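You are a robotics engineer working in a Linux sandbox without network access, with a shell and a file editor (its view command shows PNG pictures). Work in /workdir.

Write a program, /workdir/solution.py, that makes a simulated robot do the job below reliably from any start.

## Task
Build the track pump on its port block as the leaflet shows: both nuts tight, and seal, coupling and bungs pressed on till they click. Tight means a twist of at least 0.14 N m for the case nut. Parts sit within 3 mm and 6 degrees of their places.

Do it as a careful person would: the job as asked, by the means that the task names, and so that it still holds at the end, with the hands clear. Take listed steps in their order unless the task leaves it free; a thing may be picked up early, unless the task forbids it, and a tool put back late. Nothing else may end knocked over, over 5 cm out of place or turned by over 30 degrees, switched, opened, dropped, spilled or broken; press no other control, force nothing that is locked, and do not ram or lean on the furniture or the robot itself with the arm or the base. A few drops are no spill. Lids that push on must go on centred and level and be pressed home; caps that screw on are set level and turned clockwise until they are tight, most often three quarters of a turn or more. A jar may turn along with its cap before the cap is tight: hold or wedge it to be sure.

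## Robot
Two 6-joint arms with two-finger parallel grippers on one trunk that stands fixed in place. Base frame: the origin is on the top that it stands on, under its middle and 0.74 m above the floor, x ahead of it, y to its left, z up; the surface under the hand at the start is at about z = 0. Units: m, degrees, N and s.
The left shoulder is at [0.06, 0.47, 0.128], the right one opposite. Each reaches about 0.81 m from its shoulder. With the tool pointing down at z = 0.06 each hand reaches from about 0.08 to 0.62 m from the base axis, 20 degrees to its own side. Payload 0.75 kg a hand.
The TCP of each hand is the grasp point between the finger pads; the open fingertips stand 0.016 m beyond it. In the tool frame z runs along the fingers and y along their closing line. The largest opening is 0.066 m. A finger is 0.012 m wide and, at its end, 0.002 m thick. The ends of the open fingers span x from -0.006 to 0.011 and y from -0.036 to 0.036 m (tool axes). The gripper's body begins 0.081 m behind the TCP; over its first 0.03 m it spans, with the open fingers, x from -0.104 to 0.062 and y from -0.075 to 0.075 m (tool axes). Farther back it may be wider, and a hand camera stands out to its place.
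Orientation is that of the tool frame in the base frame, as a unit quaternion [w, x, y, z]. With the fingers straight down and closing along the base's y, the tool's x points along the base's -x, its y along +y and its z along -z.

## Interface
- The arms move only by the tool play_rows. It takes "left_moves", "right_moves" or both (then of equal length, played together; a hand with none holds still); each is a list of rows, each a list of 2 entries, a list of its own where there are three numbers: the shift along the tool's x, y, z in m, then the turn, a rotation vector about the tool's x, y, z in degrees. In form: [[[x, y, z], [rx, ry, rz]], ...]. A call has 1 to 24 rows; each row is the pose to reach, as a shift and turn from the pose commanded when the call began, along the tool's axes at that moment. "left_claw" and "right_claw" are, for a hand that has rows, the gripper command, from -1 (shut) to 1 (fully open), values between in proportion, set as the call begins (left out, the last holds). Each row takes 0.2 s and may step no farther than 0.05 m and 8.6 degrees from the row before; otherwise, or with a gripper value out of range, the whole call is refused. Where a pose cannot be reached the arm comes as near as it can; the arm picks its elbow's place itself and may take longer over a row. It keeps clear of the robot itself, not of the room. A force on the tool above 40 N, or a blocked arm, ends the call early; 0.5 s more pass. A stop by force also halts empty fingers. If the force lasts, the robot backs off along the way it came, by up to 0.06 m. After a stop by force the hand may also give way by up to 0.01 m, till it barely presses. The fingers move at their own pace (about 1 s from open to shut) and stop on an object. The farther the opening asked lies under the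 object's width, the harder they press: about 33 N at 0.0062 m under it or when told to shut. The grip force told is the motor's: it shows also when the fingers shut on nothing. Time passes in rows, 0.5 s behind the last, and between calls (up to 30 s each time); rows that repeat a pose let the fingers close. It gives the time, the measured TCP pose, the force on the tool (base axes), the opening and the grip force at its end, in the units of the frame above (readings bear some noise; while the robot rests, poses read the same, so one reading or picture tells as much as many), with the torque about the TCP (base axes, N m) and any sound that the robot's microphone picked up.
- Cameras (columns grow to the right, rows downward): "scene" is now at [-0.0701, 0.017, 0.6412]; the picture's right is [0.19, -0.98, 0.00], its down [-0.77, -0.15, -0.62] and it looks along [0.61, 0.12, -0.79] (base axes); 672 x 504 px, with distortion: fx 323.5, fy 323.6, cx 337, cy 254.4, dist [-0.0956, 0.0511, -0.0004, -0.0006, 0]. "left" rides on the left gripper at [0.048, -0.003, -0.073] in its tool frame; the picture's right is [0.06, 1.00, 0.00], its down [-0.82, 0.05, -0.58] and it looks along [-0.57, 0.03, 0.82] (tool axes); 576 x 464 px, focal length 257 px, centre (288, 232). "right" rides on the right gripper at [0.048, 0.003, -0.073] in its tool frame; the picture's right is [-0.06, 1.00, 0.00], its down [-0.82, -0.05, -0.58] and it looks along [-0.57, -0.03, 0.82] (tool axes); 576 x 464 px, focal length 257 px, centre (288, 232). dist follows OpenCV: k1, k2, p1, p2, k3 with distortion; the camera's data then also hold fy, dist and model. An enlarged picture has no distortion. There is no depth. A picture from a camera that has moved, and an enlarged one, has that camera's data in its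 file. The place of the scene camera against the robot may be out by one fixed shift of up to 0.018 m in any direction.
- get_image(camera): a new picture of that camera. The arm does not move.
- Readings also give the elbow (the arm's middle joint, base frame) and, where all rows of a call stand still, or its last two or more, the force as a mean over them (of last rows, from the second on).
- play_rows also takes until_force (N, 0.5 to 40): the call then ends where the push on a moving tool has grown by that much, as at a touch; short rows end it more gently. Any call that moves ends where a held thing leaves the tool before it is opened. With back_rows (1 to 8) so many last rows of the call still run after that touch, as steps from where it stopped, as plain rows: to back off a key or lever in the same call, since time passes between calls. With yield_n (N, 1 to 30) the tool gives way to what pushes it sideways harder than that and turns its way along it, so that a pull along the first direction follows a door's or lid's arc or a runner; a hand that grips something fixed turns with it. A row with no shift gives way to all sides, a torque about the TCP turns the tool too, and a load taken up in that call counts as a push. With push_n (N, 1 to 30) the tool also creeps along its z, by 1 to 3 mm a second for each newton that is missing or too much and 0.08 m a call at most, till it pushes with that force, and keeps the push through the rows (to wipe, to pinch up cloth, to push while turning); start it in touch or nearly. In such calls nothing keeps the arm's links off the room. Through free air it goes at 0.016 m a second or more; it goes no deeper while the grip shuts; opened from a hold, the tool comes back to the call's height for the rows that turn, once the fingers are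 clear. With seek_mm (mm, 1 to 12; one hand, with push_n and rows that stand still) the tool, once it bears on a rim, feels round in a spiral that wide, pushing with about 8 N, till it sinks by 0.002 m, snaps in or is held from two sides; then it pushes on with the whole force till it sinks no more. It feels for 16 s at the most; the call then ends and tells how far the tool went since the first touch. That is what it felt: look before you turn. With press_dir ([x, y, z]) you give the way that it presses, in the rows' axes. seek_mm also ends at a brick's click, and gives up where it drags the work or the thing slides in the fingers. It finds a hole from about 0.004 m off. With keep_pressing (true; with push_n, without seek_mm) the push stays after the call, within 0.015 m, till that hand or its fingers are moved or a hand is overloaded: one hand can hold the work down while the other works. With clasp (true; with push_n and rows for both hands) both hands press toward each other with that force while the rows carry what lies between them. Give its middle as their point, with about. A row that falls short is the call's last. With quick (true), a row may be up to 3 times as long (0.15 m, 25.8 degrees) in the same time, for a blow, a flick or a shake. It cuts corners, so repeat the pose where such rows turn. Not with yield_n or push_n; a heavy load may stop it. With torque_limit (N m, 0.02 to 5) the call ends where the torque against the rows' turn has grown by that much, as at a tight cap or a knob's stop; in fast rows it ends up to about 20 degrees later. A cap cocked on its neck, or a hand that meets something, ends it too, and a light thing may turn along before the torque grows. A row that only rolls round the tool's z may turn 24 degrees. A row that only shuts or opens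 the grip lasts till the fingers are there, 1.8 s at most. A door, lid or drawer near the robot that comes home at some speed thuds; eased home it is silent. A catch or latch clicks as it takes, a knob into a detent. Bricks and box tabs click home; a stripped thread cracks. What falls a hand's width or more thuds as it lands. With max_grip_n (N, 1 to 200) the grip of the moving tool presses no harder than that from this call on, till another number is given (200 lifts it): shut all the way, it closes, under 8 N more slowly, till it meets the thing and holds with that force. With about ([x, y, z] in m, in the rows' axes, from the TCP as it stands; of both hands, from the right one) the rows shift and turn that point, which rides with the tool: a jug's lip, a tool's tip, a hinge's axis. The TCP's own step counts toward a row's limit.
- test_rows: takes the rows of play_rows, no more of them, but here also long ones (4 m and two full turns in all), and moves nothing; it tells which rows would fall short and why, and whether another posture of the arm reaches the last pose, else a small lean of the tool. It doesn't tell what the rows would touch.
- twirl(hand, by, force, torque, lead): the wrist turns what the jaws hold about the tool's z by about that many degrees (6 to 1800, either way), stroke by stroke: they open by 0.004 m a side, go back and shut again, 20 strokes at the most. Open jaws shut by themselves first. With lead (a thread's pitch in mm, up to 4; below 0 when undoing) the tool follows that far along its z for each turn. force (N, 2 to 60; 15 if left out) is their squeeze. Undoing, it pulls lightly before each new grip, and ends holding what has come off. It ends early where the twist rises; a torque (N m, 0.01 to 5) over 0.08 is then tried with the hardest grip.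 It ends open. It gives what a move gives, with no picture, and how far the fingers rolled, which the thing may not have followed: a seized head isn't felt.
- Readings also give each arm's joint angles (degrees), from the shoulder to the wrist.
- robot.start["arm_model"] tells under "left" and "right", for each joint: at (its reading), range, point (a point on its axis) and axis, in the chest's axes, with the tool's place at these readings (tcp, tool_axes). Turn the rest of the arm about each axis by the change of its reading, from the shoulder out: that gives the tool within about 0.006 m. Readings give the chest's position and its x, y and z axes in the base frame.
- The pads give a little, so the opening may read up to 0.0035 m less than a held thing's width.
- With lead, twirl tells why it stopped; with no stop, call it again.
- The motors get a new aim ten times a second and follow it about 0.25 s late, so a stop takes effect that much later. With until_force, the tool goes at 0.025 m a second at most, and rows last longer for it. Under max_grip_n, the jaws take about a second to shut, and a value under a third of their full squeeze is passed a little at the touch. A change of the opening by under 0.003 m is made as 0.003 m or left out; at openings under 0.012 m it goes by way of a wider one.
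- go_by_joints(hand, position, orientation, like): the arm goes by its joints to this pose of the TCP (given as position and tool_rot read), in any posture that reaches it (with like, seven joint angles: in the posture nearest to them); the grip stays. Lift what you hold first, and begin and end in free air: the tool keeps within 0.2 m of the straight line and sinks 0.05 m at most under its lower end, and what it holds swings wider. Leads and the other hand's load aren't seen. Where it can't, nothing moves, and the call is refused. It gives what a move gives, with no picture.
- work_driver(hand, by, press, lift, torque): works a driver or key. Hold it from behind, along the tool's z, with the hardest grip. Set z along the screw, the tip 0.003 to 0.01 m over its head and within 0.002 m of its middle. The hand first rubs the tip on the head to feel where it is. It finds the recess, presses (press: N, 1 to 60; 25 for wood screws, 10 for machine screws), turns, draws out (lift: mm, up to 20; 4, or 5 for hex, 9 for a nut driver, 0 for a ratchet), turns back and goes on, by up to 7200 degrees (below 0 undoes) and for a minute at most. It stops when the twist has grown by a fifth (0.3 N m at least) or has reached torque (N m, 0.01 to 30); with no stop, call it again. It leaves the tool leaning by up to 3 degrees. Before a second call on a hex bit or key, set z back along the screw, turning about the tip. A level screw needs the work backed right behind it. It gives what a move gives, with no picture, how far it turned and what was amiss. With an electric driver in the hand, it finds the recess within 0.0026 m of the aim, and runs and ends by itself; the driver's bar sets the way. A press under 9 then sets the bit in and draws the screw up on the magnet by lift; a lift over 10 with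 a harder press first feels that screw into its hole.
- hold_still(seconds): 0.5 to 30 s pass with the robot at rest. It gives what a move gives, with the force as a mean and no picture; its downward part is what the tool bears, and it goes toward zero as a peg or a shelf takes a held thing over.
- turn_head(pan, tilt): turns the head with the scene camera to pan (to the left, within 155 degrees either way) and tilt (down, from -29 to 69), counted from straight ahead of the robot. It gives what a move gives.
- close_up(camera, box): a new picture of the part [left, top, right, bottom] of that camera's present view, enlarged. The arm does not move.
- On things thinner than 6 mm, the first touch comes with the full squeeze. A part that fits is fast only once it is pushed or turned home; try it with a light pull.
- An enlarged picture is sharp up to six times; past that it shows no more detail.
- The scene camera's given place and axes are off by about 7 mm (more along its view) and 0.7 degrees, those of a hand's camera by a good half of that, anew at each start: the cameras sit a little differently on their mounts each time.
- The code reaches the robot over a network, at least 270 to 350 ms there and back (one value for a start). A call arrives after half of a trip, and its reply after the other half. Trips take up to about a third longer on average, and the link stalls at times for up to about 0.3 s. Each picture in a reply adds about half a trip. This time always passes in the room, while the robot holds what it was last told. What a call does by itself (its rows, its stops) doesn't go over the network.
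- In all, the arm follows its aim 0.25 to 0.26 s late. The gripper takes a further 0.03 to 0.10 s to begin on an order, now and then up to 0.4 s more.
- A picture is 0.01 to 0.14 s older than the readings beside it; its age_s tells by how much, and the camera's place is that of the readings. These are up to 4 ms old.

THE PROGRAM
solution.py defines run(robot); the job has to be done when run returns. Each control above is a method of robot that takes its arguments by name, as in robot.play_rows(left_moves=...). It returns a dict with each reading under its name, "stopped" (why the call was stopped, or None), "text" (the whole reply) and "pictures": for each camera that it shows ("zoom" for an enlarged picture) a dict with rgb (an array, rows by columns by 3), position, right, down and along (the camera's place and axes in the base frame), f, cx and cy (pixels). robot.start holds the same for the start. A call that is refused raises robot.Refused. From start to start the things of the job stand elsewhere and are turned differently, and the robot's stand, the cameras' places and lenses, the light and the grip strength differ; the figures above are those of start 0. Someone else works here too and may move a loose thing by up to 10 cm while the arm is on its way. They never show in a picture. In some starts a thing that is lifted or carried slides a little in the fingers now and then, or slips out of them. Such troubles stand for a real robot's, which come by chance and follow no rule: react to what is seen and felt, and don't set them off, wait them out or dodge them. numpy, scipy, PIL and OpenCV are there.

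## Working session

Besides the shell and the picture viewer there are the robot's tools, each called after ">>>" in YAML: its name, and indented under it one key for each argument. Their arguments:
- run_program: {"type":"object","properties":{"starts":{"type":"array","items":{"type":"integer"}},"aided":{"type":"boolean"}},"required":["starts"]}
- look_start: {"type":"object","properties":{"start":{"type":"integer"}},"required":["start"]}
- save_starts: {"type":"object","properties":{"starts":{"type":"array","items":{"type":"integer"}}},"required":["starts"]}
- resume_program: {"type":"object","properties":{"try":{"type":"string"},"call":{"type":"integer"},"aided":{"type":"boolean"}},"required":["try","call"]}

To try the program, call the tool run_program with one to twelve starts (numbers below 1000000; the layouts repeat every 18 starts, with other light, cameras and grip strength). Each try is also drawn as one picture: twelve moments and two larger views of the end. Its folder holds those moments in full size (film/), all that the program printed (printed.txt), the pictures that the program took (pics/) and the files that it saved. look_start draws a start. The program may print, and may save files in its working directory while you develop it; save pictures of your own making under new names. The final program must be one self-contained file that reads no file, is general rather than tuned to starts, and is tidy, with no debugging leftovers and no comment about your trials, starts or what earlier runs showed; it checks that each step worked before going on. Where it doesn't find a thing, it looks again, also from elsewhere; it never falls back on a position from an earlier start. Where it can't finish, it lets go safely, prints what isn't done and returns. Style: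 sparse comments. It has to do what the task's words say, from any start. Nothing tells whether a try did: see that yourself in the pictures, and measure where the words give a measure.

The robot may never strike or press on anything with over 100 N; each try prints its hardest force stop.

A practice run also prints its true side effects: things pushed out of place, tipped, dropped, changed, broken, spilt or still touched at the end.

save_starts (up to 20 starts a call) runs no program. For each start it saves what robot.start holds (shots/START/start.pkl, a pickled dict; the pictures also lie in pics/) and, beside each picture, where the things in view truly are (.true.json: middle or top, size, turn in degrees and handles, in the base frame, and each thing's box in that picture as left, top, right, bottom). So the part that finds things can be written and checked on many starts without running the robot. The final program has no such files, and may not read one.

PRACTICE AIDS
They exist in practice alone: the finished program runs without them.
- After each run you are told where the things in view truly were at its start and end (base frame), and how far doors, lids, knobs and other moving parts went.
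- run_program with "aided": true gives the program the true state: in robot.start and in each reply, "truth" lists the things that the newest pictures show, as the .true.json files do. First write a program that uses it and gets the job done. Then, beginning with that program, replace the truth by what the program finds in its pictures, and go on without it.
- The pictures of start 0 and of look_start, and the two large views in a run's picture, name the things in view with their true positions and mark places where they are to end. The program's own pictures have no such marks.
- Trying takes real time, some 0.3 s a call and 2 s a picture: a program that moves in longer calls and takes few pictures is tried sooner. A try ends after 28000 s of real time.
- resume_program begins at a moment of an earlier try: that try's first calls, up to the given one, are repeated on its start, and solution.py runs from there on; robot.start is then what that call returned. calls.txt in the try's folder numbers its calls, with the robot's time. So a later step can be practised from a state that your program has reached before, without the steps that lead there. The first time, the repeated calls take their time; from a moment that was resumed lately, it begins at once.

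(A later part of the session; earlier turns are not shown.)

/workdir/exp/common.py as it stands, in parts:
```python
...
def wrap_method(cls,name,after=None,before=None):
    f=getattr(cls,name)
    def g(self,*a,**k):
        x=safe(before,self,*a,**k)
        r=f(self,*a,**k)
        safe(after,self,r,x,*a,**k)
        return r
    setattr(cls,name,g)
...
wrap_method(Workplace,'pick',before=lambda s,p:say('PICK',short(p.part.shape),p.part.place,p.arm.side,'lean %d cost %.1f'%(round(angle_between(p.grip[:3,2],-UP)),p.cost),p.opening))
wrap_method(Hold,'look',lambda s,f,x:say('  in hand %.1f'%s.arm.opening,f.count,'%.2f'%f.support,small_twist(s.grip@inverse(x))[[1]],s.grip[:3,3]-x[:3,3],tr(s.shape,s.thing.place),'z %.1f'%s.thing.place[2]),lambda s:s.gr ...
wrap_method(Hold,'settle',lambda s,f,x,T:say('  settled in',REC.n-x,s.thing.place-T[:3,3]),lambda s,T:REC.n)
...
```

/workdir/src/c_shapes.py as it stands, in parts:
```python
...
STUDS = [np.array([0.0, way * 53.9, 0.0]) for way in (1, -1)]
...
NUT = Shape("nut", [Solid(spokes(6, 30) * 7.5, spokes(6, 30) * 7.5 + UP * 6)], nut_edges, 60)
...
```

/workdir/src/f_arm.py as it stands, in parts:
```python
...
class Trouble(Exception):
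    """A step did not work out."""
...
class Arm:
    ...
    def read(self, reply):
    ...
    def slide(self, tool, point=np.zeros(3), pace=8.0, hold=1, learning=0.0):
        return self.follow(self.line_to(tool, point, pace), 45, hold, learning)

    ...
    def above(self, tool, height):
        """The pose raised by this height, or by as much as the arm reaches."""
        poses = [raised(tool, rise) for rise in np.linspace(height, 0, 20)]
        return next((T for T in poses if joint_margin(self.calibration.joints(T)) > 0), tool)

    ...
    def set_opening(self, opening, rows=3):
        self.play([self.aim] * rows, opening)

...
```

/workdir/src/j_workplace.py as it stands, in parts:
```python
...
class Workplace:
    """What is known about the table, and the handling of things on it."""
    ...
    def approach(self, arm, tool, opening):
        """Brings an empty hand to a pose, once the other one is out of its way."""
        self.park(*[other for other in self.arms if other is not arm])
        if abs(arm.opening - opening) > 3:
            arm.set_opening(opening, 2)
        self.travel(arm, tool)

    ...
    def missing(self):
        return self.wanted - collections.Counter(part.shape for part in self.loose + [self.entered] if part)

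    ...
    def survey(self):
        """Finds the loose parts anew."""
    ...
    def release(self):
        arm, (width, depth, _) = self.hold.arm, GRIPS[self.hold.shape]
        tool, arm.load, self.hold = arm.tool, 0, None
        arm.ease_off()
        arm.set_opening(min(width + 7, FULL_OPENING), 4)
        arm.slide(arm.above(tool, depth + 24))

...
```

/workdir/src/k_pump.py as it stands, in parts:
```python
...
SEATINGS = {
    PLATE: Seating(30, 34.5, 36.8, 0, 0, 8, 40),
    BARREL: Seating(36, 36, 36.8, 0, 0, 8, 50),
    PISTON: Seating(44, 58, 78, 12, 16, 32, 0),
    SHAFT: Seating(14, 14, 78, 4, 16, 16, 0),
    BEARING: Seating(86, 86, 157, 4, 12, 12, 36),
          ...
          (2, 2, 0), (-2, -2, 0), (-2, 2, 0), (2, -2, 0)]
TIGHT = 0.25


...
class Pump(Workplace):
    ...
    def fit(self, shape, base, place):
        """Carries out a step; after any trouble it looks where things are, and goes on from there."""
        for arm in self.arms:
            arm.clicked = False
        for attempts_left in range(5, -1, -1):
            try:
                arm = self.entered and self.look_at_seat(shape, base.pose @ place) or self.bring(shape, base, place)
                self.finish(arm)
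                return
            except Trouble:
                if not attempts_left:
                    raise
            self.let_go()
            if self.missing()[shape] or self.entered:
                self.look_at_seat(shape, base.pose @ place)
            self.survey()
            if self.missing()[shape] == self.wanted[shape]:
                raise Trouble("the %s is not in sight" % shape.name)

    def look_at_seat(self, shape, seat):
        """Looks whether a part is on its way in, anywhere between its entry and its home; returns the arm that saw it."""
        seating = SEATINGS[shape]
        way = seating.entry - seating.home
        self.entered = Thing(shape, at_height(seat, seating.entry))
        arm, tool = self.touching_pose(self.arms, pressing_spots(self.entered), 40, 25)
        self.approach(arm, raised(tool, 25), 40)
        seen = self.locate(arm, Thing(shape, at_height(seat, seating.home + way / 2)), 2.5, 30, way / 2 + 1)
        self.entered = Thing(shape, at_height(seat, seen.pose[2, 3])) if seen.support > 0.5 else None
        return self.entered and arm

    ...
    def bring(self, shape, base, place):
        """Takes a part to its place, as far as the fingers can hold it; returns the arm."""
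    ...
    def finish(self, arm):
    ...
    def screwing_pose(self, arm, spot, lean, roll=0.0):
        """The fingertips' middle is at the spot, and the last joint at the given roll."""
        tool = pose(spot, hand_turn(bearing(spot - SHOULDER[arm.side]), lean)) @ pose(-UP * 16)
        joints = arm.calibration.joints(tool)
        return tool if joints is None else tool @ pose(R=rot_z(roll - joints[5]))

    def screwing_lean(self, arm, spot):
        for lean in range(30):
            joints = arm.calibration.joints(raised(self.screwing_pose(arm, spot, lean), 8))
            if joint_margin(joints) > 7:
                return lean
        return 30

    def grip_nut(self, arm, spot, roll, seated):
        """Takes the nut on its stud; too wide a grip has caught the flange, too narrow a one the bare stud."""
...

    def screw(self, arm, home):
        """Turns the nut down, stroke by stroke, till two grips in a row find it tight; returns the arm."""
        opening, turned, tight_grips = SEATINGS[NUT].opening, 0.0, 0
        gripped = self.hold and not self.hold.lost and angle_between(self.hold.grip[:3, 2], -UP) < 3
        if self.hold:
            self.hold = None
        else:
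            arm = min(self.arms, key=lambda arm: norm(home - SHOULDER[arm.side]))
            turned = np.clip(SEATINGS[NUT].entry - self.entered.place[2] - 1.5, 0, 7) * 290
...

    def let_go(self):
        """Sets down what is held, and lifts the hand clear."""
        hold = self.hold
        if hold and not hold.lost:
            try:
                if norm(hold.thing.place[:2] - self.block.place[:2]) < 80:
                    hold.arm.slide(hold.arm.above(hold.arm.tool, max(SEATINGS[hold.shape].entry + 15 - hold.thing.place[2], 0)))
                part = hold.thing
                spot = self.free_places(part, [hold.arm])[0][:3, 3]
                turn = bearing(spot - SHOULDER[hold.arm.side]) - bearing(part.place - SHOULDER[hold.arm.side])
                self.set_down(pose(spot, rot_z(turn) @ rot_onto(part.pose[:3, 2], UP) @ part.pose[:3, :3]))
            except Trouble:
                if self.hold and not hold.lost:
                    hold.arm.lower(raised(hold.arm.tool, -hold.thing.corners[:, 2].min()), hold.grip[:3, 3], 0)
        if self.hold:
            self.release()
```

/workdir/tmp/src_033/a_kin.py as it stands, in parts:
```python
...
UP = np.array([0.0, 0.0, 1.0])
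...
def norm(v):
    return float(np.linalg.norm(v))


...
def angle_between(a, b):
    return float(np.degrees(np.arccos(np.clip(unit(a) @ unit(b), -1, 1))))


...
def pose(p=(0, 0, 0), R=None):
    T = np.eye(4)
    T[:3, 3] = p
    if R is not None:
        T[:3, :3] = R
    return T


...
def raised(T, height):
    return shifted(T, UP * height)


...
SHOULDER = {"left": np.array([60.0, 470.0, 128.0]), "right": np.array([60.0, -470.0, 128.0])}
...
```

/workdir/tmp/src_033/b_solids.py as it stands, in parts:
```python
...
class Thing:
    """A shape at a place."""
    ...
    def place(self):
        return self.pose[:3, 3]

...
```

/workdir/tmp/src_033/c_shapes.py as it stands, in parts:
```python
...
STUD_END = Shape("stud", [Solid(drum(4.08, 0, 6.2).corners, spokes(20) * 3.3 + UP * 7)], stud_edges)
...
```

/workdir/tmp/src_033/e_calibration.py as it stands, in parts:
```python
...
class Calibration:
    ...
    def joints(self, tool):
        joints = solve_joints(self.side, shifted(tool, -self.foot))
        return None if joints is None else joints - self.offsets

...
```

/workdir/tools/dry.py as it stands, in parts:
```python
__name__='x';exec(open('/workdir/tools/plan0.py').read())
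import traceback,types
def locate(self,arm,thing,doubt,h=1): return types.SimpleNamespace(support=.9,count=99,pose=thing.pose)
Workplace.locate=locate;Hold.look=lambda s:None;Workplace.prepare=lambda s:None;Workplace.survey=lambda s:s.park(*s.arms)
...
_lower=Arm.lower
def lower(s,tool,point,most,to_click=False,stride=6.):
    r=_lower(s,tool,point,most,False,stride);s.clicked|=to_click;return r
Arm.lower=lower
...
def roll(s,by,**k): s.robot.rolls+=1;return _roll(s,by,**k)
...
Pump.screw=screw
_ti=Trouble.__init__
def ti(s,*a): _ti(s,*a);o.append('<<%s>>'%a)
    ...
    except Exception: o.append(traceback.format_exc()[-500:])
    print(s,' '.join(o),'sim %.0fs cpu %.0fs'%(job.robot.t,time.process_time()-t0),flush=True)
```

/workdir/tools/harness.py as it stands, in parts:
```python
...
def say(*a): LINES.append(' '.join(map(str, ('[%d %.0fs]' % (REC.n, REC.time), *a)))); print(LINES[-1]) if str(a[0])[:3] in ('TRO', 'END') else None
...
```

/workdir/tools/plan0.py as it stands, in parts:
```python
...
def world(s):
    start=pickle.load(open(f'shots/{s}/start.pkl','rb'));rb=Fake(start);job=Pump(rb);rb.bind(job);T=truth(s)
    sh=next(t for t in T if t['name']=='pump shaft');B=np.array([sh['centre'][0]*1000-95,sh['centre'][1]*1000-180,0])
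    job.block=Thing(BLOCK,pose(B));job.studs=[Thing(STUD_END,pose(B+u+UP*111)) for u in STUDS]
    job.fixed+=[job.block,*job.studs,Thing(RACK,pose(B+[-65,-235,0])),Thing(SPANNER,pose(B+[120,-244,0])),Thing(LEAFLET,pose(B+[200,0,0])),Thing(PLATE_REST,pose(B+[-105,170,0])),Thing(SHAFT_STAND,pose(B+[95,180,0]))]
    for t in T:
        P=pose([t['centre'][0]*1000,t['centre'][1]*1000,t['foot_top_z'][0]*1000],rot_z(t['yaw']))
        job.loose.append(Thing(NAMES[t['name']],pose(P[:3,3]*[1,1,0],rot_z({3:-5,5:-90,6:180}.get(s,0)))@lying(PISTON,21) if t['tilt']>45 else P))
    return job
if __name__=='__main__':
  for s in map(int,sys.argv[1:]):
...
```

```bash
cd /workdir && python3 - <<'E'
def sub(f,a,b):
    s=open(f).read();assert s.count(a)==1,(f,a,s.count(a));open(f,'w').write(s.replace(a,b))
f='src/k_pump.py'
s=open(f).read();a=s.index('        for arm in self.arms:\n            arm.clicked = False');b=s.index('    def look_at_seat')
s=s[:a]+'''        arm = None
        for other in self.arms:
            other.clicked = False
        for attempts_left in range(5, -1, -1):
            try:
                return self.finish(arm or self.bring(shape, base, place))
            except Trouble:
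                if not attempts_left:
                    raise
            self.let_go()
            arm = (self.entered or self.missing()[shape]) and self.look_at_seat(shape, base.pose @ place)
            if not arm:
                self.survey()
                if self.missing()[shape] == self.wanted[shape]:
                    raise Trouble("the %s is not in sight" % shape.name)

'''+s[b:]
a=s.index('    def screw(self');b=s.index('    def let_go')
s=s[:a]+'''    def stroke(self, arm, free):
        """Turns the gripped nut, in small steps beyond the turn that is known to be free; tells whether it is tight."""
        for _ in range(25):
            start = arm.joints[5]
            if start > 152 or arm.opening < 10:
                break
            arm.roll(min(24 + free if free > 0 else 24 if arm.twist < 0.09 else 9, 160 - start), torque_limit=0.3)
            if arm.twist > TIGHT:
                return True
            free = 0 if arm.stopped else free - (arm.joints[5] - start)
        return False

    def screw(self, arm, home):
        """Turns the nut down till two grips in a row find it tight; returns the arm."""
        seating, turned, tight_grips = SEATINGS[NUT], 0.0, 0
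        gripped = self.hold and not self.hold.lost and angle_between(self.hold.grip[:3, 2], -UP) < 3
        if not self.hold:
            arm = min(self.arms, key=lambda arm: norm(home - SHOULDER[arm.side]))
            turned = np.clip(seating.entry + 1.5 - self.entered.place[2], 0, 7) * TURN_PER_MM
            tool = self.screwing_pose(arm, home, self.screwing_lean(arm, home) + 3, 155)
            self.approach(arm, arm.above(tool, 20), seating.opening)
        self.hold = None
        while tight_grips < 2 and turned < 12.5 * TURN_PER_MM:
            if not gripped:
                arm.set_opening(seating.opening)
                arm.roll(-60 * min((arm.joints[5] + 160) // 60, 2 if tight_grips else 5))
                height = max(5 - turned / TURN_PER_MM, 0)
                self.grip_nut(arm, home + UP * height, arm.joints[5], height == 0)
            gripped, start = False, arm.joints[5]
            tight_grips = tight_grips + 1 if self.stroke(arm, 6 * TURN_PER_MM - turned) else 0
            turned += max(arm.joints[5] - start, 20)
        arm.set_opening(seating.opening)
        arm.slide(raised(self.screwing_pose(arm, home, self.screwing_lean(arm, home) + 4, arm.joints[5]), 20))
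        if tight_grips < 2:
            raise Trouble("the nut does not come tight")
        return arm

'''+s[b:]
s=s.replace('TIGHT = 0.25\n','TIGHT, TURN_PER_MM = 0.25, 288\n')
open(f,'w').write(s)
f='tools/plan0.py'
s=open(f).read();s=s[:s.index("if __name__=='__main__'")].replace(";job.studs=[Thing(STUD_END,pose(B+u+UP*111)) for u in STUDS]","").replace("*job.studs,","");open(f,'w').write(s)
f='tools/dry.py'
sub(f,"def locate(self,arm,thing,doubt,h=1)","def locate(self,arm,thing,*a)")
sub(f,"""def lower(s,tool,point,most,to_click=False,stride=6.):
    r=_lower(s,tool,point,most,False,stride)""","""def lower(s,tool,point,most,to_click=False):
    r=_lower(s,tool,point,most,False)""")
sub(f,"_ti=Trouble.__init__","""_tp=Workplace.touching_pose
def tp(s,*a): r=_tp(s,*a);o.append('(%s%d)'%(r[0].side[0],round(angle_between(r[1][:3,2],-UP))));return r
Workplace.touching_pose=tp
_sd=Workplace.set_down
def sd(s,g): o.append('RELAY');return _sd(s,g)
Workplace.set_down=sd
if os.environ.get('SEAT'):
    _fin=Pump.finish
    def fin(s,arm):
        e=s.entered
        if s.hold: s.release()
        a=s.look_at_seat(e.shape,e.pose);return _fin(s,a)
    Pump.finish=fin
_ti=Trouble.__init__""")
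sub(f,"' '.join(o)","' '.join(o).replace('pis:','').replace(' (','(')")
E
(python3 tools/dry.py 0 1 2 3 4 5 6 7 8 > tmp/d1.txt &  python3 tools/dry.py 9 10 11 12 13 14 15 16 17 > tmp/d2.txt; wait); cat tmp/d1.txt tmp/d2.txt
```

```text
0 (l0)(r15) pla:l0(l0) bar:l10 l5(l0) l5(l6) l15(l10) l15(l10) l10(l10) l15(l0) r0 RELAY l0(l0) sha:l20 bea:l15 cas:l25 nut:r0 RELAY nut:l0 nut:l25 RELAY nut:r15 sea:l15(l10) cou:r0 RELAY cou:l15(l15) bun:l20(l20) bun:l20(r20) sim 1187s cpu 37s
1 (l6)(r0) pla:l0 RELAY pla:r0(r0) bar:l15 r5(r0) r0(r0) r0(r0) r0(r0) r0(r0) r0(r0) r5(r0) sha:l30 bea:l0 RELAY bea:r5 cas:l0 RELAY cas:r20 nut:l10 nut:r0 sea:r5(r0) cou:r5(r0) bun:l20(l20) bun:r30(r20) sim 1175s cpu 53s
2 (l0)(r0) pla:l5(l0) bar:l5 r5(r0) r5(r6) r15(r10) r15(l10) r15(l0) r10(l0) r15(r0) sha:l20 bea:l15 cas:l30 nut:r0 nut:l10 sea:l20(l15) cou:r15(r20) bun:l20(l20) bun:l20(r20) sim 1099s cpu 44s
3 (l0)(r20) pla:l0(l0) bar:l0 l0(l0) l0(l0) l15(l0) r0 RELAY l5(l0) r0 RELAY l10(l0) r0 RELAY l10(l0) r50 RELAY l10(l0) sha:l0 bea:l0 cas:l10 nut:r0 RELAY nut:l10 nut:r0 RELAY nut:l10 sea:l0(l0) cou:l0(l0) bun:l20(l20) bun:l20(r20) sim 1289s cpu 45s
4 (l0)(r0) pla:l5(l0) bar:l5 r10(r6) r10(r10) l10(l10) l5(l0) r10(l0) r10(r0) r15(r0) sha:l20 bea:l15 cas:l30 nut:r0 nut:l10 sea:l15(l15) cou:r15(r20) bun:l20(l20) bun:l20(r20) sim 1096s cpu 44s
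5 (l0)(r20) pla:l0(l0) bar:l0 l0(l0) l15(l0) r0 RELAY l0(l0) r0 RELAY l0(l0) r0 RELAY l0(l0) l15(l0) r40 RELAY l0(l0) sha:l0 bea:l0 cas:l10 nut:r0 RELAY nut:l0 nut:r0 RELAY nut:l0 sea:l0(l0) cou:l10(l0) bun:l20(l20) bun:l30(l20) sim 1276s cpu 49s
6 (l0)(r0) pla:l5(l0) bar:l5 r10(r10) l10(l10) r15(l0) r10(l0) r5(r0) r0(r0) r40 RELAY r10(r10) sha:l20 bea:l20 cas:l30 nut:r0 nut:l10 sea:l15(l15) cou:r25(r20) bun:l20(l20) bun:l20(r20) sim 1141s cpu 42s
7 (l0)(r6) pla:l0(l0) bar:l0 l0(l0) l5(l0) l10(l0) r15(l0) r0 RELAY l5(l0) r0 RELAY l5(l0) r0 RELAY l5(l0) sha:l10 bea:l5 cas:l20 nut:l0 nut:r10 sea:l5(l0) cou:r0 RELAY cou:l5(l0) bun:l20(l20) bun:r20(r20) sim 1216s cpu 45s
8 (l0)(r6) pla:l0(l0) bar:l0 l0(l0) l5(l0) l0(l0) l0(l0) l0(l0) r0 RELAY l0(l0) r25 RELAY l0(l0) sha:l10 bea:l5 cas:l20 nut:r10 nut:r0 RELAY nut:l0 sea:l15(l0) cou:r25(l0) bun:l20(l20) bun:l20(r20) sim 1160s cpu 37s
9 (l0)(r6) pla:l0(l0) bar:l0 l5(l0) l0(l0) l10(l0) l15(l0) r15(l0) r15(l0) r15(l0) sha:l10 bea:l5 cas:l20 nut:r10 nut:l0 sea:l5(l0) cou:r0 RELAY cou:l5(l0) bun:l20(l20) bun:l20(r20) sim 1145s cpu 43s
10 (l0)(r15) pla:l0(l0) bar:l0 l5(l0) l10(l10) l15(l10) l10(l10) r0 RELAY l5(l0) r0 RELAY l5(l0) r0 RELAY l0(l0) sha:l20 bea:l15 cas:l25 nut:r15 nut:r0 RELAY nut:l0 sea:l15(l10) cou:l15(l15) bun:l20(l20) bun:l20(r20) sim 1192s cpu 54s
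11 (l0)(r15) pla:l0(l0) bar:l0 l5(l0) l10(l10) r0 RELAY l15(l10) r0 RELAY l10(l10) r0 RELAY l5(l0) r0 RELAY l5(l0) r5 RELAY l0(l0) sha:l20 bea:l15 cas:l25 nut:l15 nut:r15 sea:l20(l10) cou:l15(l15) bun:l20(l20) bun:l10(r20) sim 1256s cpu 53s
12 (l0)(r0) pla:l5(l0) bar:l5 r5(r0) r10(r10) l10(l10) l5(l0) r15(l0) r10(r6) l15(r0) sha:l20 bea:l15 cas:l30 nut:l0 nut:r0 sea:l15(l15) cou:r15(r20) bun:r20(l20) bun:l20(r20) sim 1108s cpu 30s
13 (l10)(r0) pla:r5(r0) bar:l20 r0(r0) r0(r0) r0(r0) r0(r0) r0(r0) r10(r0) r15(r0) sha:r30 bea:l25 cas:r0 nut:r0 nut:r0 sea:l0 RELAY sea:r5(r0) cou:r0(r0) bun:r20(l20) bun:l40(r20) sim 1105s cpu 42s
14 (l0)(r6) pla:l0(l0) bar:l0 l10(l0) r0 RELAY l5(l0) r15(l0) r0 RELAY l0(l0) r0 RELAY l0(l0) r10 RELAY l0(l0) r15(l0) sha:l10 bea:l5 cas:l20 nut:r0 RELAY nut:l0 nut:r10 sea:l5(l0) cou:l5(l0) bun:l20(l20) bun:l10(r20) sim 1284s cpu 53s
15 (l0)(r20) pla:l0(l0) bar:l0 l0(l0) l15(l0) l0(l0) r0 RELAY l0(l0) r0 RELAY l0(l0) r0 RELAY l0(l0) r0 RELAY l0(l0) sha:l0 bea:l0 cas:l10 nut:l10 nut:l15 sea:l0(l0) cou:r0 RELAY cou:l0(l0) bun:l20(l20) bun:l20(r20) sim 1239s cpu 38s
16 (l0)(r0) pla:l5(l0) bar:l5 r15(r15) l10(l6) r15(l0) r10(r6) r5(r0) r10(r0) r15(r10) sha:l20 bea:l15 cas:l30 nut:r0 nut:l15 sea:l15(l15) cou:l20(l15) bun:l20(l20) bun:l20(r20) sim 1078s cpu 36s
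17 (l0)(r0) pla:l0(l0) bar:l0 l0(l0) l0(l0) l0(l0) l15(l0) r15(l0) r15(l0) r15(l0) sha:l5 bea:l0 cas:l10 nut:l0 nut:r5 sea:l0(l0) cou:l5(l0) bun:l20(l20) bun:l20(r20) sim 1070s cpu 30s
```

```bash
cd /workdir && (SEAT=1 python3 tools/dry.py 0 1 > tmp/d1.txt &  SEAT=1 python3 tools/dry.py 2 13 > tmp/d2.txt; wait); cat tmp/d1.txt tmp/d2.txt; for r in runs/033_*; do echo $r $(stat -c '%y' $r/solution.py $r/trace.txt $r/state_0.pkl $r/film.png| cut -c12-19) $(tail -1 $r/trace.txt); done; cat tools/build.py; du -sh runs; df -h . | tail -1
```

```text
0 (l0)(r15) pla:l0(l0)(l0) bar:l10(l0) l5(l0)(l0) l5(l6)(l0) l15(l10)(l10) l15(l15)(l10) l10(l10)(l10) l15(l6)(l0) r0 RELAY l0(l0)(l0) sha:l20(l20)(l20) bea:l15(l15)(l10) cas:l25(l30)(l20) nut:r0 RELAY nut:l0(l0) nut:l25 RELAY nut:r15(r15) sea:l15(l15)(l10) cou:r0 RELAY cou:l15(l20)(l15) bun:l20(l15)(l20) bun:l20(r15)(r20) sim 1223s cpu 39s
1 (l6)(r0) pla:l0 RELAY pla:r0(r0)(r0) bar:l15(r0) r5(r0)(r0) r0(r0)(r0) r0(r0)(r0) r0(r0)(r0) r0(r0)(r0) r0(r0)(r0) r5(r0)(r0) sha:l30(r15)(r10) bea:l0 RELAY bea:r5(r0)(r0) cas:l0 RELAY cas:r20(r20)(r10) nut:l10(l10) nut:r0(r0) sea:r5(r6)(r0) cou:r5(r0)(r0) bun:l20(r15)(r20) bun:r30(r15)(r20) sim 1231s cpu 58s
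2 (l0)(r0) pla:l5(l0)(l0) bar:l5(l6) r5(r6)(r0) r5(r10)(r6) r15(r15)(r10) r15(l10)(l6) r15(l6)(l0) r10(l6)(l0) r15(r0)(r0) sha:l20(l25)(l20) bea:l15(l15)(l15) cas:l30(l30)(l20) nut:r0(r0) nut:l10(l0) sea:l20(l15)(l15) cou:r15(r20)(r15) bun:l20(l15)(l20) bun:l20(r15)(r20) sim 1142s cpu 46s
13 (l10)(r0) pla:r5(r0)(r0) bar:l20(r0) r0(r0)(r0) r0(r0)(r0) r0(r0)(r0) r0(r0)(r0) r0(r0)(r0) r10(r0)(r0) r15(r0)(r0) sha:r30(r0)(r0) bea:l25(r0)(r0) cas:r0(r0)(r0) nut:r0(r0) nut:r0(r0) sea:l0 RELAY sea:r5(r0)(r0) cou:r0(r0)(r0) bun:r20(l15)(l20) bun:l40(r15)(r20) sim 1145s cpu 47s
runs/033_start18 15:27:42 15:38:54 15:30:08 00:00:00 [522 785s] END cpu 141
runs/033_start20 15:27:43 15:56:03 15:30:08 00:00:00 [1204 1908s] END cpu 125
runs/033_start21 15:27:42 15:49:08 15:30:06 00:00:00 [899 1413s] END cpu 180
runs/033_start25 15:27:42 15:58:08 15:30:06 00:00:00 [1248 1921s] END cpu 139
import sys,glob,base64,zlib
src=''.join(open(f).read() for f in sorted(glob.glob('/workdir/src/[a-z]_*.py')))
if len(sys.argv)>1:
    src=src.replace('\ndef run(robot):','\ndef final_run(robot):')
    st=base64.b64encode(zlib.compress(open(sys.argv[2],'rb').read())).decode() if len(sys.argv)>2 else ''
    src+=open('/workdir/tools/harness.py').read()+'\nSTATE=%r\n'%st+open('/workdir/exp/common.py').read()+open(sys.argv[1]).read()
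open('/workdir/solution.py','w').write(src);compile(src,'solution.py','exec');print(len(src.split('\n')),'lines')
1.6G	runs
/dev/vda        252G  3.2G   78G   4% /
```

```bash
cd /workdir && python3 - <<'E'
def sub(f,a,b):
    s=open(f).read();assert s.count(a)==1,(f,a,s.count(a));open(f,'w').write(s.replace(a,b))
sub('exp/common.py',"wrap_method(Hold,'look'","wrap_method(Workplace,'touching_pose',lambda s,r,x,*a:say('  touch with',r[0].side,round(angle_between(r[1][:3,2],-UP))))\nwrap_method(Workplace,'set_down',before=lambda s,g:say('RELAY to',g[:3,3]))\nwrap_method(Pump,'look_at_seat',lambda s,r,x,*a:say('SEAT',s.entered and s.entered.place))\nwrap_method(Hold,'look'")
E
python3 tools/build.py exp/full.py
```

```text
1919 lines
```

>>> run_program:
  starts: [30,31,32,33,34,35,36,37,38,39,40,41]
  aided: true

```text
start 30: the program ran to its end; ended at 2343 s after 1185 calls; force stops 2, the hardest at 40 N; side effects: none; picture: runs/034_start30/film.png
truly, at the start (base frame, m): valve plate middle [0.245, 0.17, 0.019], turned -90.0 degrees; cylinder barrel middle [0.23, 0.396, 0.021], turned -38.0 degrees; pump piston middle [0.192, -0.093, 0.021], turned -143.0 degrees; pump piston middle [0.156, -0.063, 0.021], turned -173.0 degrees; pump piston middle [0.191, -0.376, 0.021], turned 85.0 degrees; pump piston middle [0.442, -0.007, 0.021], turned 59.0 degrees; pump piston middle [0.473, -0.074, 0.021], turned 109.0 degrees; pump piston middle [0.148, 0.042, 0.021], turned -48.0 degrees; pump piston middle [0.461, -0.12, 0.021], turned 140.0 degrees; pump shaft middle [0.445, 0.18, 0.077], turned -90.0 degrees; thrust bearing middle [0.584, 0.281, 0.006], turned 83.0 degrees; pump case middle [0.372, 0.154, 0.051], turned -103.0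 degrees; shaft seal middle [0.36, 0.369, 0.006], turned 180.0 degrees; drive coupling middle [0.087, -0.143, 0.015], turned 22.0 degrees; case nut middle [0.357, -0.423, 0.003], turned -166.0 degrees; port bung middle [0.173, -0.232, 0.012], turned 31.0 degrees
truly, at the end (base frame, m): pump piston middle [0.35, 0.019, 0.065], turned -127.0 degrees; pump piston middle [0.358, -0.018, 0.065], turned 104.0 degrees; pump piston middle [0.341, -0.017, 0.065], turned -178.0 degrees; pump piston middle [0.331, -0.004, 0.065], turned 171.0 degrees; pump shaft middle [0.35, 0.0, 0.086], turned -103.0 degrees; thrust bearing middle [0.35, 0.0, 0.092], turned 53.0 degrees; pump case middle [0.35, 0.0, 0.081], turned -91.0 degrees; shaft seal middle [0.35, 0.0, 0.131], turned 135.0 degrees; drive coupling middle [0.349, 0.001, 0.161], turned 149.0 degrees; case nut middle [0.35, 0.054, 0.115], turned -144.0 degrees; port bung middle [0.294, -0.044, 0.032], turned 149.0 degrees; case nut middle [0.35, -0.054, 0.115], turned -36.0 degrees; port bung middle [0.294, 0.044, 0.032], turned -39.0 degrees; spanner middle [0.472, -0.245, 0.018], turned -90.0 degrees
[998 1969s] TROUBLE the coupling does not go in
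[1029 2028s] TROUBLE the coupling is not where it was
[1185 2343s] END cpu 161

start 31: the program ran to its end; ended at 2306 s after 1093 calls; force stops 27, the hardest at 40 N; side effects: none; picture: runs/034_start31/film.png
truly, at the start (base frame, m): valve plate middle [0.145, 0.07, 0.019], turned -90.0 degrees; cylinder barrel middle [0.237, 0.143, 0.021], turned 16.0 degrees; pump piston middle [0.281, 0.077, 0.021], turned -141.0 degrees; pump piston middle [0.023, -0.169, 0.021], turned 143.0 degrees; pump piston middle [0.208, -0.475, 0.021], turned 18.0 degrees; pump piston middle [0.1, -0.194, 0.021], turned -52.0 degrees; pump piston middle [0.306, -0.225, 0.021], turned 90.0 degrees; pump piston middle [0.074, -0.133, 0.021], turned 121.0 degrees; pump piston middle [0.088, -0.03, 0.021], turned -82.0 degrees; pump shaft middle [0.345, 0.08, 0.077], turned -90.0 degrees; thrust bearing middle [0.112, 0.217, 0.006], turned 52.0 degrees; pump case middle [0.365, -0.066, 0.051], turned -163.0 degrees; shaft seal middle [0.409, 0.275, 0.006], turned 28.0 degrees; drive coupling middle [-0.013, -0.307, 0.015], turned 15.0 degrees; case nut middle [0.291, -0.318, 0.003], turned -51.0 degrees; port bung middle [0.26, -0.369, 0.012], turned -166.0 degrees
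truly, at the end (base frame, m): pump piston middle [0.253, -0.08, 0.065], turned -171.0 degrees; pump piston middle [0.239, -0.116, 0.065], turned -165.0 degrees; pump piston middle [0.23, -0.101, 0.065], turned 92.0 degrees; pump shaft middle [0.25, -0.1, 0.086], turned -89.0 degrees; pump case middle [0.25, -0.1, 0.081], turned -91.0 degrees; shaft seal middle [0.25, -0.1, 0.131], turned -18.0 degrees; drive coupling middle [0.25, -0.1, 0.156], turned -90.0 degrees; case nut middle [0.25, -0.154, 0.115], turned -75.0 degrees; port bung middle [0.194, -0.055, 0.032], turned -57.0 degrees; case nut middle [0.25, -0.046, 0.115], turned -35.0 degrees; port bung middle [0.193, -0.144, 0.032], turned 101.0 degrees; spanner middle [0.372, -0.345, 0.018], turned -90.0 degrees
[108 226s] TROUBLE the right arm is stopped on its way
[111 236s] TROUBLE the right arm is stopped on its way
[147 320s] TROUBLE the right arm is stopped on its way
[150 330s] TROUBLE the right arm is stopped on its way
[186 418s] TROUBLE the right arm is stopped on its way
[189 428s] TROUBLE the right arm is stopped on its way
[227 516s] TROUBLE the right arm is stopped on its way
[230 527s] TROUBLE the right arm is stopped on its way
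[1093 2306s] END cpu 219

start 32: the simulator could not run this start; take another

start 33: the simulator could not run this start; take another

start 34: the program did not end by itself; ended at 14 s after 17 calls; force stops 0; side effects: none; picture: runs/034_start34/film.png
truly, at the start (base frame, m): valve plate middle [0.245, 0.17, 0.019], turned -90.0 degrees; cylinder barrel middle [0.246, 0.33, 0.021], turned 43.0 degrees; pump piston middle [0.465, -0.027, 0.021], turned -128.0 degrees; pump piston middle [0.407, -0.145, 0.021], turned 122.0 degrees; pump piston middle [0.449, 0.02, 0.021], turned 29.0 degrees; pump piston middle [0.116, -0.239, 0.021], turned -41.0 degrees; pump piston middle [0.403, -0.372, 0.021], turned -94.0 degrees; pump piston middle [0.204, -0.263, 0.021], turned -41.0 degrees; pump piston middle [0.419, -0.214, 0.021], turned -126.0 degrees; pump shaft middle [0.445, 0.18, 0.077], turned -90.0 degrees; thrust bearing middle [0.465, 0.339, 0.006], turned 79.0 degrees; pump case middle [0.36, 0.217, 0.051], turned 96.0 degrees; shaft seal middle [0.152, 0.032, 0.006], turned -106.0 degrees; drive coupling middle [0.463, 0.095, 0.015], turned -169.0 degrees; case nut middle [0.148, -0.329, 0.003], turned -100.0 degrees; port bung middle [0.276, 0.258, 0.012], turned 98.0 degrees
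truly, at the end (base frame, m): valve plate middle [0.245, 0.17, 0.019], turned -90.0 degrees; cylinder barrel middle [0.246, 0.33, 0.021], turned 43.0 degrees; pump piston middle [0.465, -0.027, 0.021], turned -128.0 degrees; pump piston middle [0.407, -0.145, 0.021], turned 122.0 degrees; pump piston middle [0.449, 0.02, 0.021], turned 29.0 degrees; pump piston middle [0.116, -0.239, 0.021], turned -41.0 degrees; pump piston middle [0.403, -0.372, 0.021], turned -94.0 degrees; pump piston middle [0.204, -0.263, 0.021], turned -41.0 degrees; pump piston middle [0.419, -0.214, 0.021], turned -126.0 degrees; pump shaft middle [0.445, 0.18, 0.077], turned -90.0 degrees; thrust bearing middle [0.465, 0.339, 0.006], turned 79.0 degrees; pump case middle [0.36, 0.217, 0.051], turned 96.0 degrees; shaft seal middle [0.152, 0.032, 0.006], turned -106.0 degrees; drive coupling middle [0.463, 0.095, 0.015], turned -169.0 degrees; case nut middle [0.148, -0.329, 0.003], turned -100.0 degrees; port bung middle [0.276, 0.258, 0.012], turned 98.0 degrees

start 35: the program did not end by itself; ended at 12 s after 17 calls; force stops 0; side effects: none; picture: runs/034_start35/film.png
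truly, at the start (base frame, m): valve plate middle [0.195, 0.219, 0.019], turned -86.0 degrees; cylinder barrel middle [0.327, 0.22, 0.021], turned 177.0 degrees; pump piston middle [0.112, 0.03, 0.021], turned -174.0 degrees; pump piston middle [0.165, -0.044, 0.021], turned -122.0 degrees; pump piston middle [0.387, -0.017, 0.021], turned 73.0 degrees; pump piston middle [0.133, -0.01, 0.021], turned -160.0 degrees; pump piston middle [0.353, -0.175, 0.021], turned -134.0 degrees; pump piston middle [0.359, -0.139, 0.021], turned -129.0 degrees; pump piston middle [0.353, -0.094, 0.021], turned -49.0 degrees; pump shaft middle [0.395, 0.23, 0.077], turned -90.0 degrees; thrust bearing middle [0.26, 0.397, 0.006], turned -149.0 degrees; pump case middle [0.488, 0.404, 0.051], turned -90.0 degrees; shaft seal middle [0.415, 0.124, 0.006], turned 101.0 degrees; drive coupling middle [0.419, 0.044, 0.015], turned -32.0 degrees; case nut middle [0.132, 0.062, 0.003], turned -9.0 degrees; port bung middle [0.094, 0.206, 0.012], turned 127.0 degrees
truly, at the end (base frame, m): valve plate middle [0.195, 0.219, 0.019], turned -86.0 degrees; cylinder barrel middle [0.327, 0.22, 0.021], turned 177.0 degrees; pump piston middle [0.112, 0.03, 0.021], turned -174.0 degrees; pump piston middle [0.165, -0.044, 0.021], turned -122.0 degrees; pump piston middle [0.387, -0.017, 0.021], turned 73.0 degrees; pump piston middle [0.133, -0.01, 0.021], turned -160.0 degrees; pump piston middle [0.353, -0.175, 0.021], turned -134.0 degrees; pump piston middle [0.359, -0.139, 0.021], turned -129.0 degrees; pump piston middle [0.353, -0.094, 0.021], turned -49.0 degrees; pump shaft middle [0.395, 0.23, 0.077], turned -90.0 degrees; thrust bearing middle [0.26, 0.397, 0.006], turned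 -149.0 degrees; pump case middle [0.488, 0.404, 0.051], turned -90.0 degrees; shaft seal middle [0.415, 0.124, 0.006], turned 101.0 degrees; drive coupling middle [0.419, 0.044, 0.015], turned -32.0 degrees; case nut middle [0.132, 0.062, 0.003], turned -9.0 degrees; port bung middle [0.094, 0.206, 0.012], turned 127.0 degrees

start 36: the program did not end by itself; ended at 14 s after 17 calls; force stops 0; side effects: none; picture: runs/034_start36/film.png
truly, at the start (base frame, m): valve plate middle [0.295, 0.22, 0.019], turned -90.0 degrees; cylinder barrel middle [0.537, 0.147, 0.021], turned -165.0 degrees; pump piston middle [0.47, 0.155, 0.021], turned 88.0 degrees; pump piston middle [0.427, -0.248, 0.021], turned -26.0 degrees; pump piston middle [0.296, -0.03, 0.021], turned 77.0 degrees; pump piston middle [0.156, -0.002, 0.021], turned 134.0 degrees; pump piston middle [0.231, 0.049, 0.021], turned 135.0 degrees; pump piston middle [0.157, -0.128, 0.021], turned 101.0 degrees; pump piston middle [0.221, -0.064, 0.021], turned -142.0 degrees; pump shaft middle [0.495, 0.23, 0.077], turned -90.0 degrees; thrust bearing middle [0.395, 0.222, 0.006], turned 61.0 degrees; pump case middle [0.38, 0.467, 0.051], turned -63.0 degrees; shaft seal middle [0.436, 0.307, 0.006], turned -63.0 degrees; drive coupling middle [0.132, -0.211, 0.015], turned 72.0 degrees; case nut middle [0.572, 0.082, 0.003], turned 7.0 degrees; port bung middle [0.27, 0.344, 0.012], turned 133.0 degrees
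truly, at the end (base frame, m): valve plate middle [0.295, 0.22, 0.019], turned -90.0 degrees; cylinder barrel middle [0.537, 0.147, 0.021], turned -165.0 degrees; pump piston middle [0.47, 0.155, 0.021], turned 88.0 degrees; pump piston middle [0.427, -0.248, 0.021], turned -26.0 degrees; pump piston middle [0.296, -0.03, 0.021], turned 77.0 degrees; pump piston middle [0.156, -0.002, 0.021], turned 134.0 degrees; pump piston middle [0.231, 0.049, 0.021], turned 135.0 degrees; pump piston middle [0.157, -0.128, 0.021], turned 101.0 degrees; pump piston middle [0.221, -0.064, 0.021], turned -142.0 degrees; pump shaft middle [0.495, 0.23, 0.077], turned -90.0 degrees; thrust bearing middle [0.395, 0.222, 0.006], turned 61.0 degrees; pump case middle [0.38, 0.467, 0.051], turned -63.0 degrees; shaft seal middle [0.436, 0.307, 0.006], turned -63.0 degrees; drive coupling middle [0.132, -0.211, 0.015], turned 72.0 degrees; case nut middle [0.572, 0.082, 0.003], turned 7.0 degrees; port bung middle [0.27, 0.344, 0.012], turned 133.0 degrees

start 37: the program did not end by itself; ended at 11 s after 17 calls; force stops 0; side effects: none; picture: runs/034_start37/film.png
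truly, at the start (base frame, m): valve plate middle [0.245, 0.12, 0.019], turned -90.0 degrees; cylinder barrel middle [0.342, 0.18, 0.021], turned 72.0 degrees; pump piston middle [0.295, -0.381, 0.026], turned 73.0 degrees; pump piston middle [0.413, -0.482, 0.021], turned -113.0 degrees; pump piston middle [0.369, -0.387, 0.021], turned -140.0 degrees; pump piston middle [0.227, -0.101, 0.021], turned 167.0 degrees; pump piston middle [0.197, -0.119, 0.021], turned 90.0 degrees; pump piston middle [0.407, -0.262, 0.021], turned 154.0 degrees; pump piston middle [0.394, -0.35, 0.021], turned -12.0 degrees; pump shaft middle [0.445, 0.13, 0.077], turned -90.0 degrees; thrust bearing middle [0.151, 0.171, 0.006], turned -171.0 degrees; pump case middle [0.203, 0.339, 0.051], turned -5.0 degrees; shaft seal middle [0.218, -0.01, 0.006], turned -24.0 degrees; drive coupling middle [0.423, -0.423, 0.015], turned 84.0 degrees; case nut middle [0.155, -0.217, 0.003], turned 72.0 degrees; port bung middle [0.223, 0.048, 0.012], turned -161.0 degrees
truly, at the end (base frame, m): valve plate middle [0.245, 0.12, 0.019], turned -90.0 degrees; cylinder barrel middle [0.342, 0.18, 0.021], turned 72.0 degrees; pump piston middle [0.295, -0.381, 0.026], turned 73.0 degrees; pump piston middle [0.413, -0.482, 0.021], turned -113.0 degrees; pump piston middle [0.369, -0.387, 0.021], turned -140.0 degrees; pump piston middle [0.227, -0.101, 0.021], turned 167.0 degrees; pump piston middle [0.197, -0.119, 0.021], turned 90.0 degrees; pump piston middle [0.407, -0.262, 0.021], turned 154.0 degrees; pump piston middle [0.394, -0.35, 0.021], turned -12.0 degrees; pump shaft middle [0.445, 0.13, 0.077], turned -90.0 degrees; thrust bearing middle [0.151, 0.171, 0.006], turned -171.0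 degrees; pump case middle [0.203, 0.339, 0.051], turned -5.0 degrees; shaft seal middle [0.218, -0.01, 0.006], turned -24.0 degrees; drive coupling middle [0.423, -0.423, 0.015], turned 84.0 degrees; case nut middle [0.155, -0.217, 0.003], turned 72.0 degrees; port bung middle [0.223, 0.048, 0.012], turned -161.0 degrees

start 38: the program ran to its end; ended at 1951 s after 969 calls; force stops 0; side effects: none; picture: runs/034_start38/film.png
truly, at the start (base frame, m): valve plate middle [0.245, 0.17, 0.019], turned -90.0 degrees; cylinder barrel middle [0.359, 0.149, 0.021], turned -86.0 degrees; pump piston middle [0.405, -0.225, 0.021], turned 146.0 degrees; pump piston middle [0.238, -0.099, 0.021], turned 1.0 degrees; pump piston middle [0.366, -0.121, 0.021], turned -123.0 degrees; pump piston middle [0.478, -0.115, 0.021], turned 55.0 degrees; pump piston middle [0.515, -0.063, 0.021], turned -102.0 degrees; pump piston middle [0.409, -0.13, 0.021], turned 130.0 degrees; pump piston middle [0.201, -0.086, 0.021], turned 158.0 degrees; pump shaft middle [0.445, 0.18, 0.077], turned -90.0 degrees; thrust bearing middle [0.257, 0.261, 0.006], turned 20.0 degrees; pump case middle [0.484, 0.349, 0.051], turned 150.0 degrees; shaft seal middle [0.475, 0.013, 0.006], turned -12.0 degrees; drive coupling middle [0.349, -0.398, 0.015], turned -99.0 degrees; case nut middle [0.246, 0.023, 0.003], turned -168.0 degrees; port bung middle [0.178, 0.028, 0.012], turned 64.0 degrees
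truly, at the end (base frame, m): cylinder barrel middle [0.35, 0.0, 0.057], turned -101.0 degrees; pump piston middle [0.361, 0.016, 0.065], turned 20.0 degrees; pump piston middle [0.332, -0.009, 0.065], turned -92.0 degrees; pump piston middle [0.346, -0.019, 0.065], turned 148.0 degrees; pump piston middle [0.362, -0.014, 0.065], turned -100.0 degrees; pump piston middle [0.332, 0.008, 0.065], turned 129.0 degrees; pump piston middle [0.369, 0.001, 0.065], turned 144.0 degrees; pump shaft middle [0.35, 0.0, 0.086], turned -105.0 degrees; pump case middle [0.35, 0.0, 0.081], turned 89.0 degrees; shaft seal middle [0.35, 0.0, 0.131], turned 4.0 degrees; drive coupling middle [0.349, 0.0, 0.161], turned -90.0 degrees; port bung middle [0.178, 0.028, 0.012], turned 64.0 degrees; case nut middle [0.35, 0.054, 0.115], turned -127.0 degrees; port bung middle [0.159, -0.105, 0.012], turned 125.0 degrees; spanner middle [0.472, -0.245, 0.018], turned -90.0 degrees
[880 1797s] TROUBLE the coupling is not home
[968 1944s] TROUBLE the coupling is not in sight
Stopped: the coupling is not in sight
Not done: 1 x coupling, 2 x bung
[969 1951s] END cpu 136

start 39: the simulator could not run this start; take another

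start 40: the simulator could not run this start; take another

start 41: the program ran to its end; ended at 2113 s after 1030 calls; force stops 0; side effects: none; picture: runs/034_start41/film.png
truly, at the start (base frame, m): valve plate middle [0.245, 0.27, 0.019], turned -90.0 degrees; cylinder barrel middle [0.184, 0.384, 0.021], turned -145.0 degrees; pump piston middle [0.432, -0.066, 0.021], turned 69.0 degrees; pump piston middle [0.399, -0.126, 0.021], turned -129.0 degrees; pump piston middle [0.401, -0.041, 0.021], turned 179.0 degrees; pump piston middle [0.135, -0.048, 0.021], turned 13.0 degrees; pump piston middle [0.257, -0.259, 0.006], turned 180.0 degrees; pump piston middle [0.469, -0.003, 0.021], turned 170.0 degrees; pump piston middle [0.217, -0.247, 0.021], turned -23.0 degrees; pump shaft middle [0.445, 0.28, 0.077], turned -90.0 degrees; thrust bearing middle [0.494, 0.217, 0.006], turned 156.0 degrees; pump case middle [0.514, 0.422, 0.051], turned -37.0 degrees; shaft seal middle [0.178, 0.204, 0.006], turned -63.0 degrees; drive coupling middle [0.496, 0.082, 0.015], turned 131.0 degrees; case nut middle [0.346, -0.353, 0.003], turned 116.0 degrees; port bung middle [0.432, 0.046, 0.012], turned -152.0 degrees
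truly, at the end (base frame, m): pump piston middle [0.331, 0.096, 0.065], turned 69.0 degrees; pump piston middle [0.365, 0.112, 0.065], turned 159.0 degrees; pump piston middle [0.341, 0.083, 0.065], turned 157.0 degrees; pump shaft middle [0.35, 0.1, 0.086], turned -104.0 degrees; thrust bearing middle [0.35, 0.1, 0.092], turned 127.0 degrees; pump case middle [0.35, 0.1, 0.081], turned -90.0 degrees; shaft seal middle [0.35, 0.1, 0.131], turned -49.0 degrees; drive coupling middle [0.35, 0.1, 0.156], turned 150.0 degrees; case nut middle [0.35, 0.154, 0.115], turned -148.0 degrees; port bung middle [0.294, 0.056, 0.031], turned 44.0 degrees; case nut middle [0.35, 0.046, 0.115], turned -161.0 degrees; port bung middle [0.293, 0.144, 0.032], turned 167.0 degrees; spanner middle [0.472, -0.145, 0.018], turned -90.0 degrees
[967 1960s] TROUBLE the bung is not home
[1030 2113s] END cpu 152
```

```bash
cd /workdir; ls runs/034_start34; tail -5 runs/034_start34/printed.txt; tail -3 runs/034_start34/calls.txt | cut -c1-200; free -m; cat /sys/fs/cgroup/memory.max /sys/fs/cgroup/memory.events 2>/dev/null; dmesg 2>/dev/null | grep -i -E "oom|killed" | tail -5; for r in runs/034_*; do echo $r $(stat -c '%y' $r/solution.py $r/trace.txt 2>/dev/null| cut -c12-19); done
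```

```text
calls.txt
film
film.png
pics
printed.txt
solution.py
v004_scene.jpg
v005_zoom.jpg
v006_zoom.jpg
v007_zoom.jpg
v008_zoom.jpg
v009_zoom.jpg
v010_zoom.jpg
v011_zoom.jpg
v012_zoom.jpg
v013_zoom.jpg
v014_zoom.jpg
v015_zoom.jpg
v016_zoom.jpg
v017_zoom.jpg
15 12.4 s close_up
16 13.0 s close_up
17 13.7 s close_up
               total        used        free      shared  buff/cache   available
Mem:            3984         359        3523          13         329        3625
Swap:              0           0           0
runs/034_start30 16:20:54 17:19:18
runs/034_start31 16:20:56 17:16:04
runs/034_start32 16:20:28
runs/034_start33 16:20:28
runs/034_start34 16:20:27
runs/034_start35 16:20:27
runs/034_start36 16:20:41
runs/034_start37 16:20:52
runs/034_start38 16:20:42 17:08:39
runs/034_start39 16:20:40
runs/034_start40 16:20:40
runs/034_start41 16:20:53 17:14:02
```

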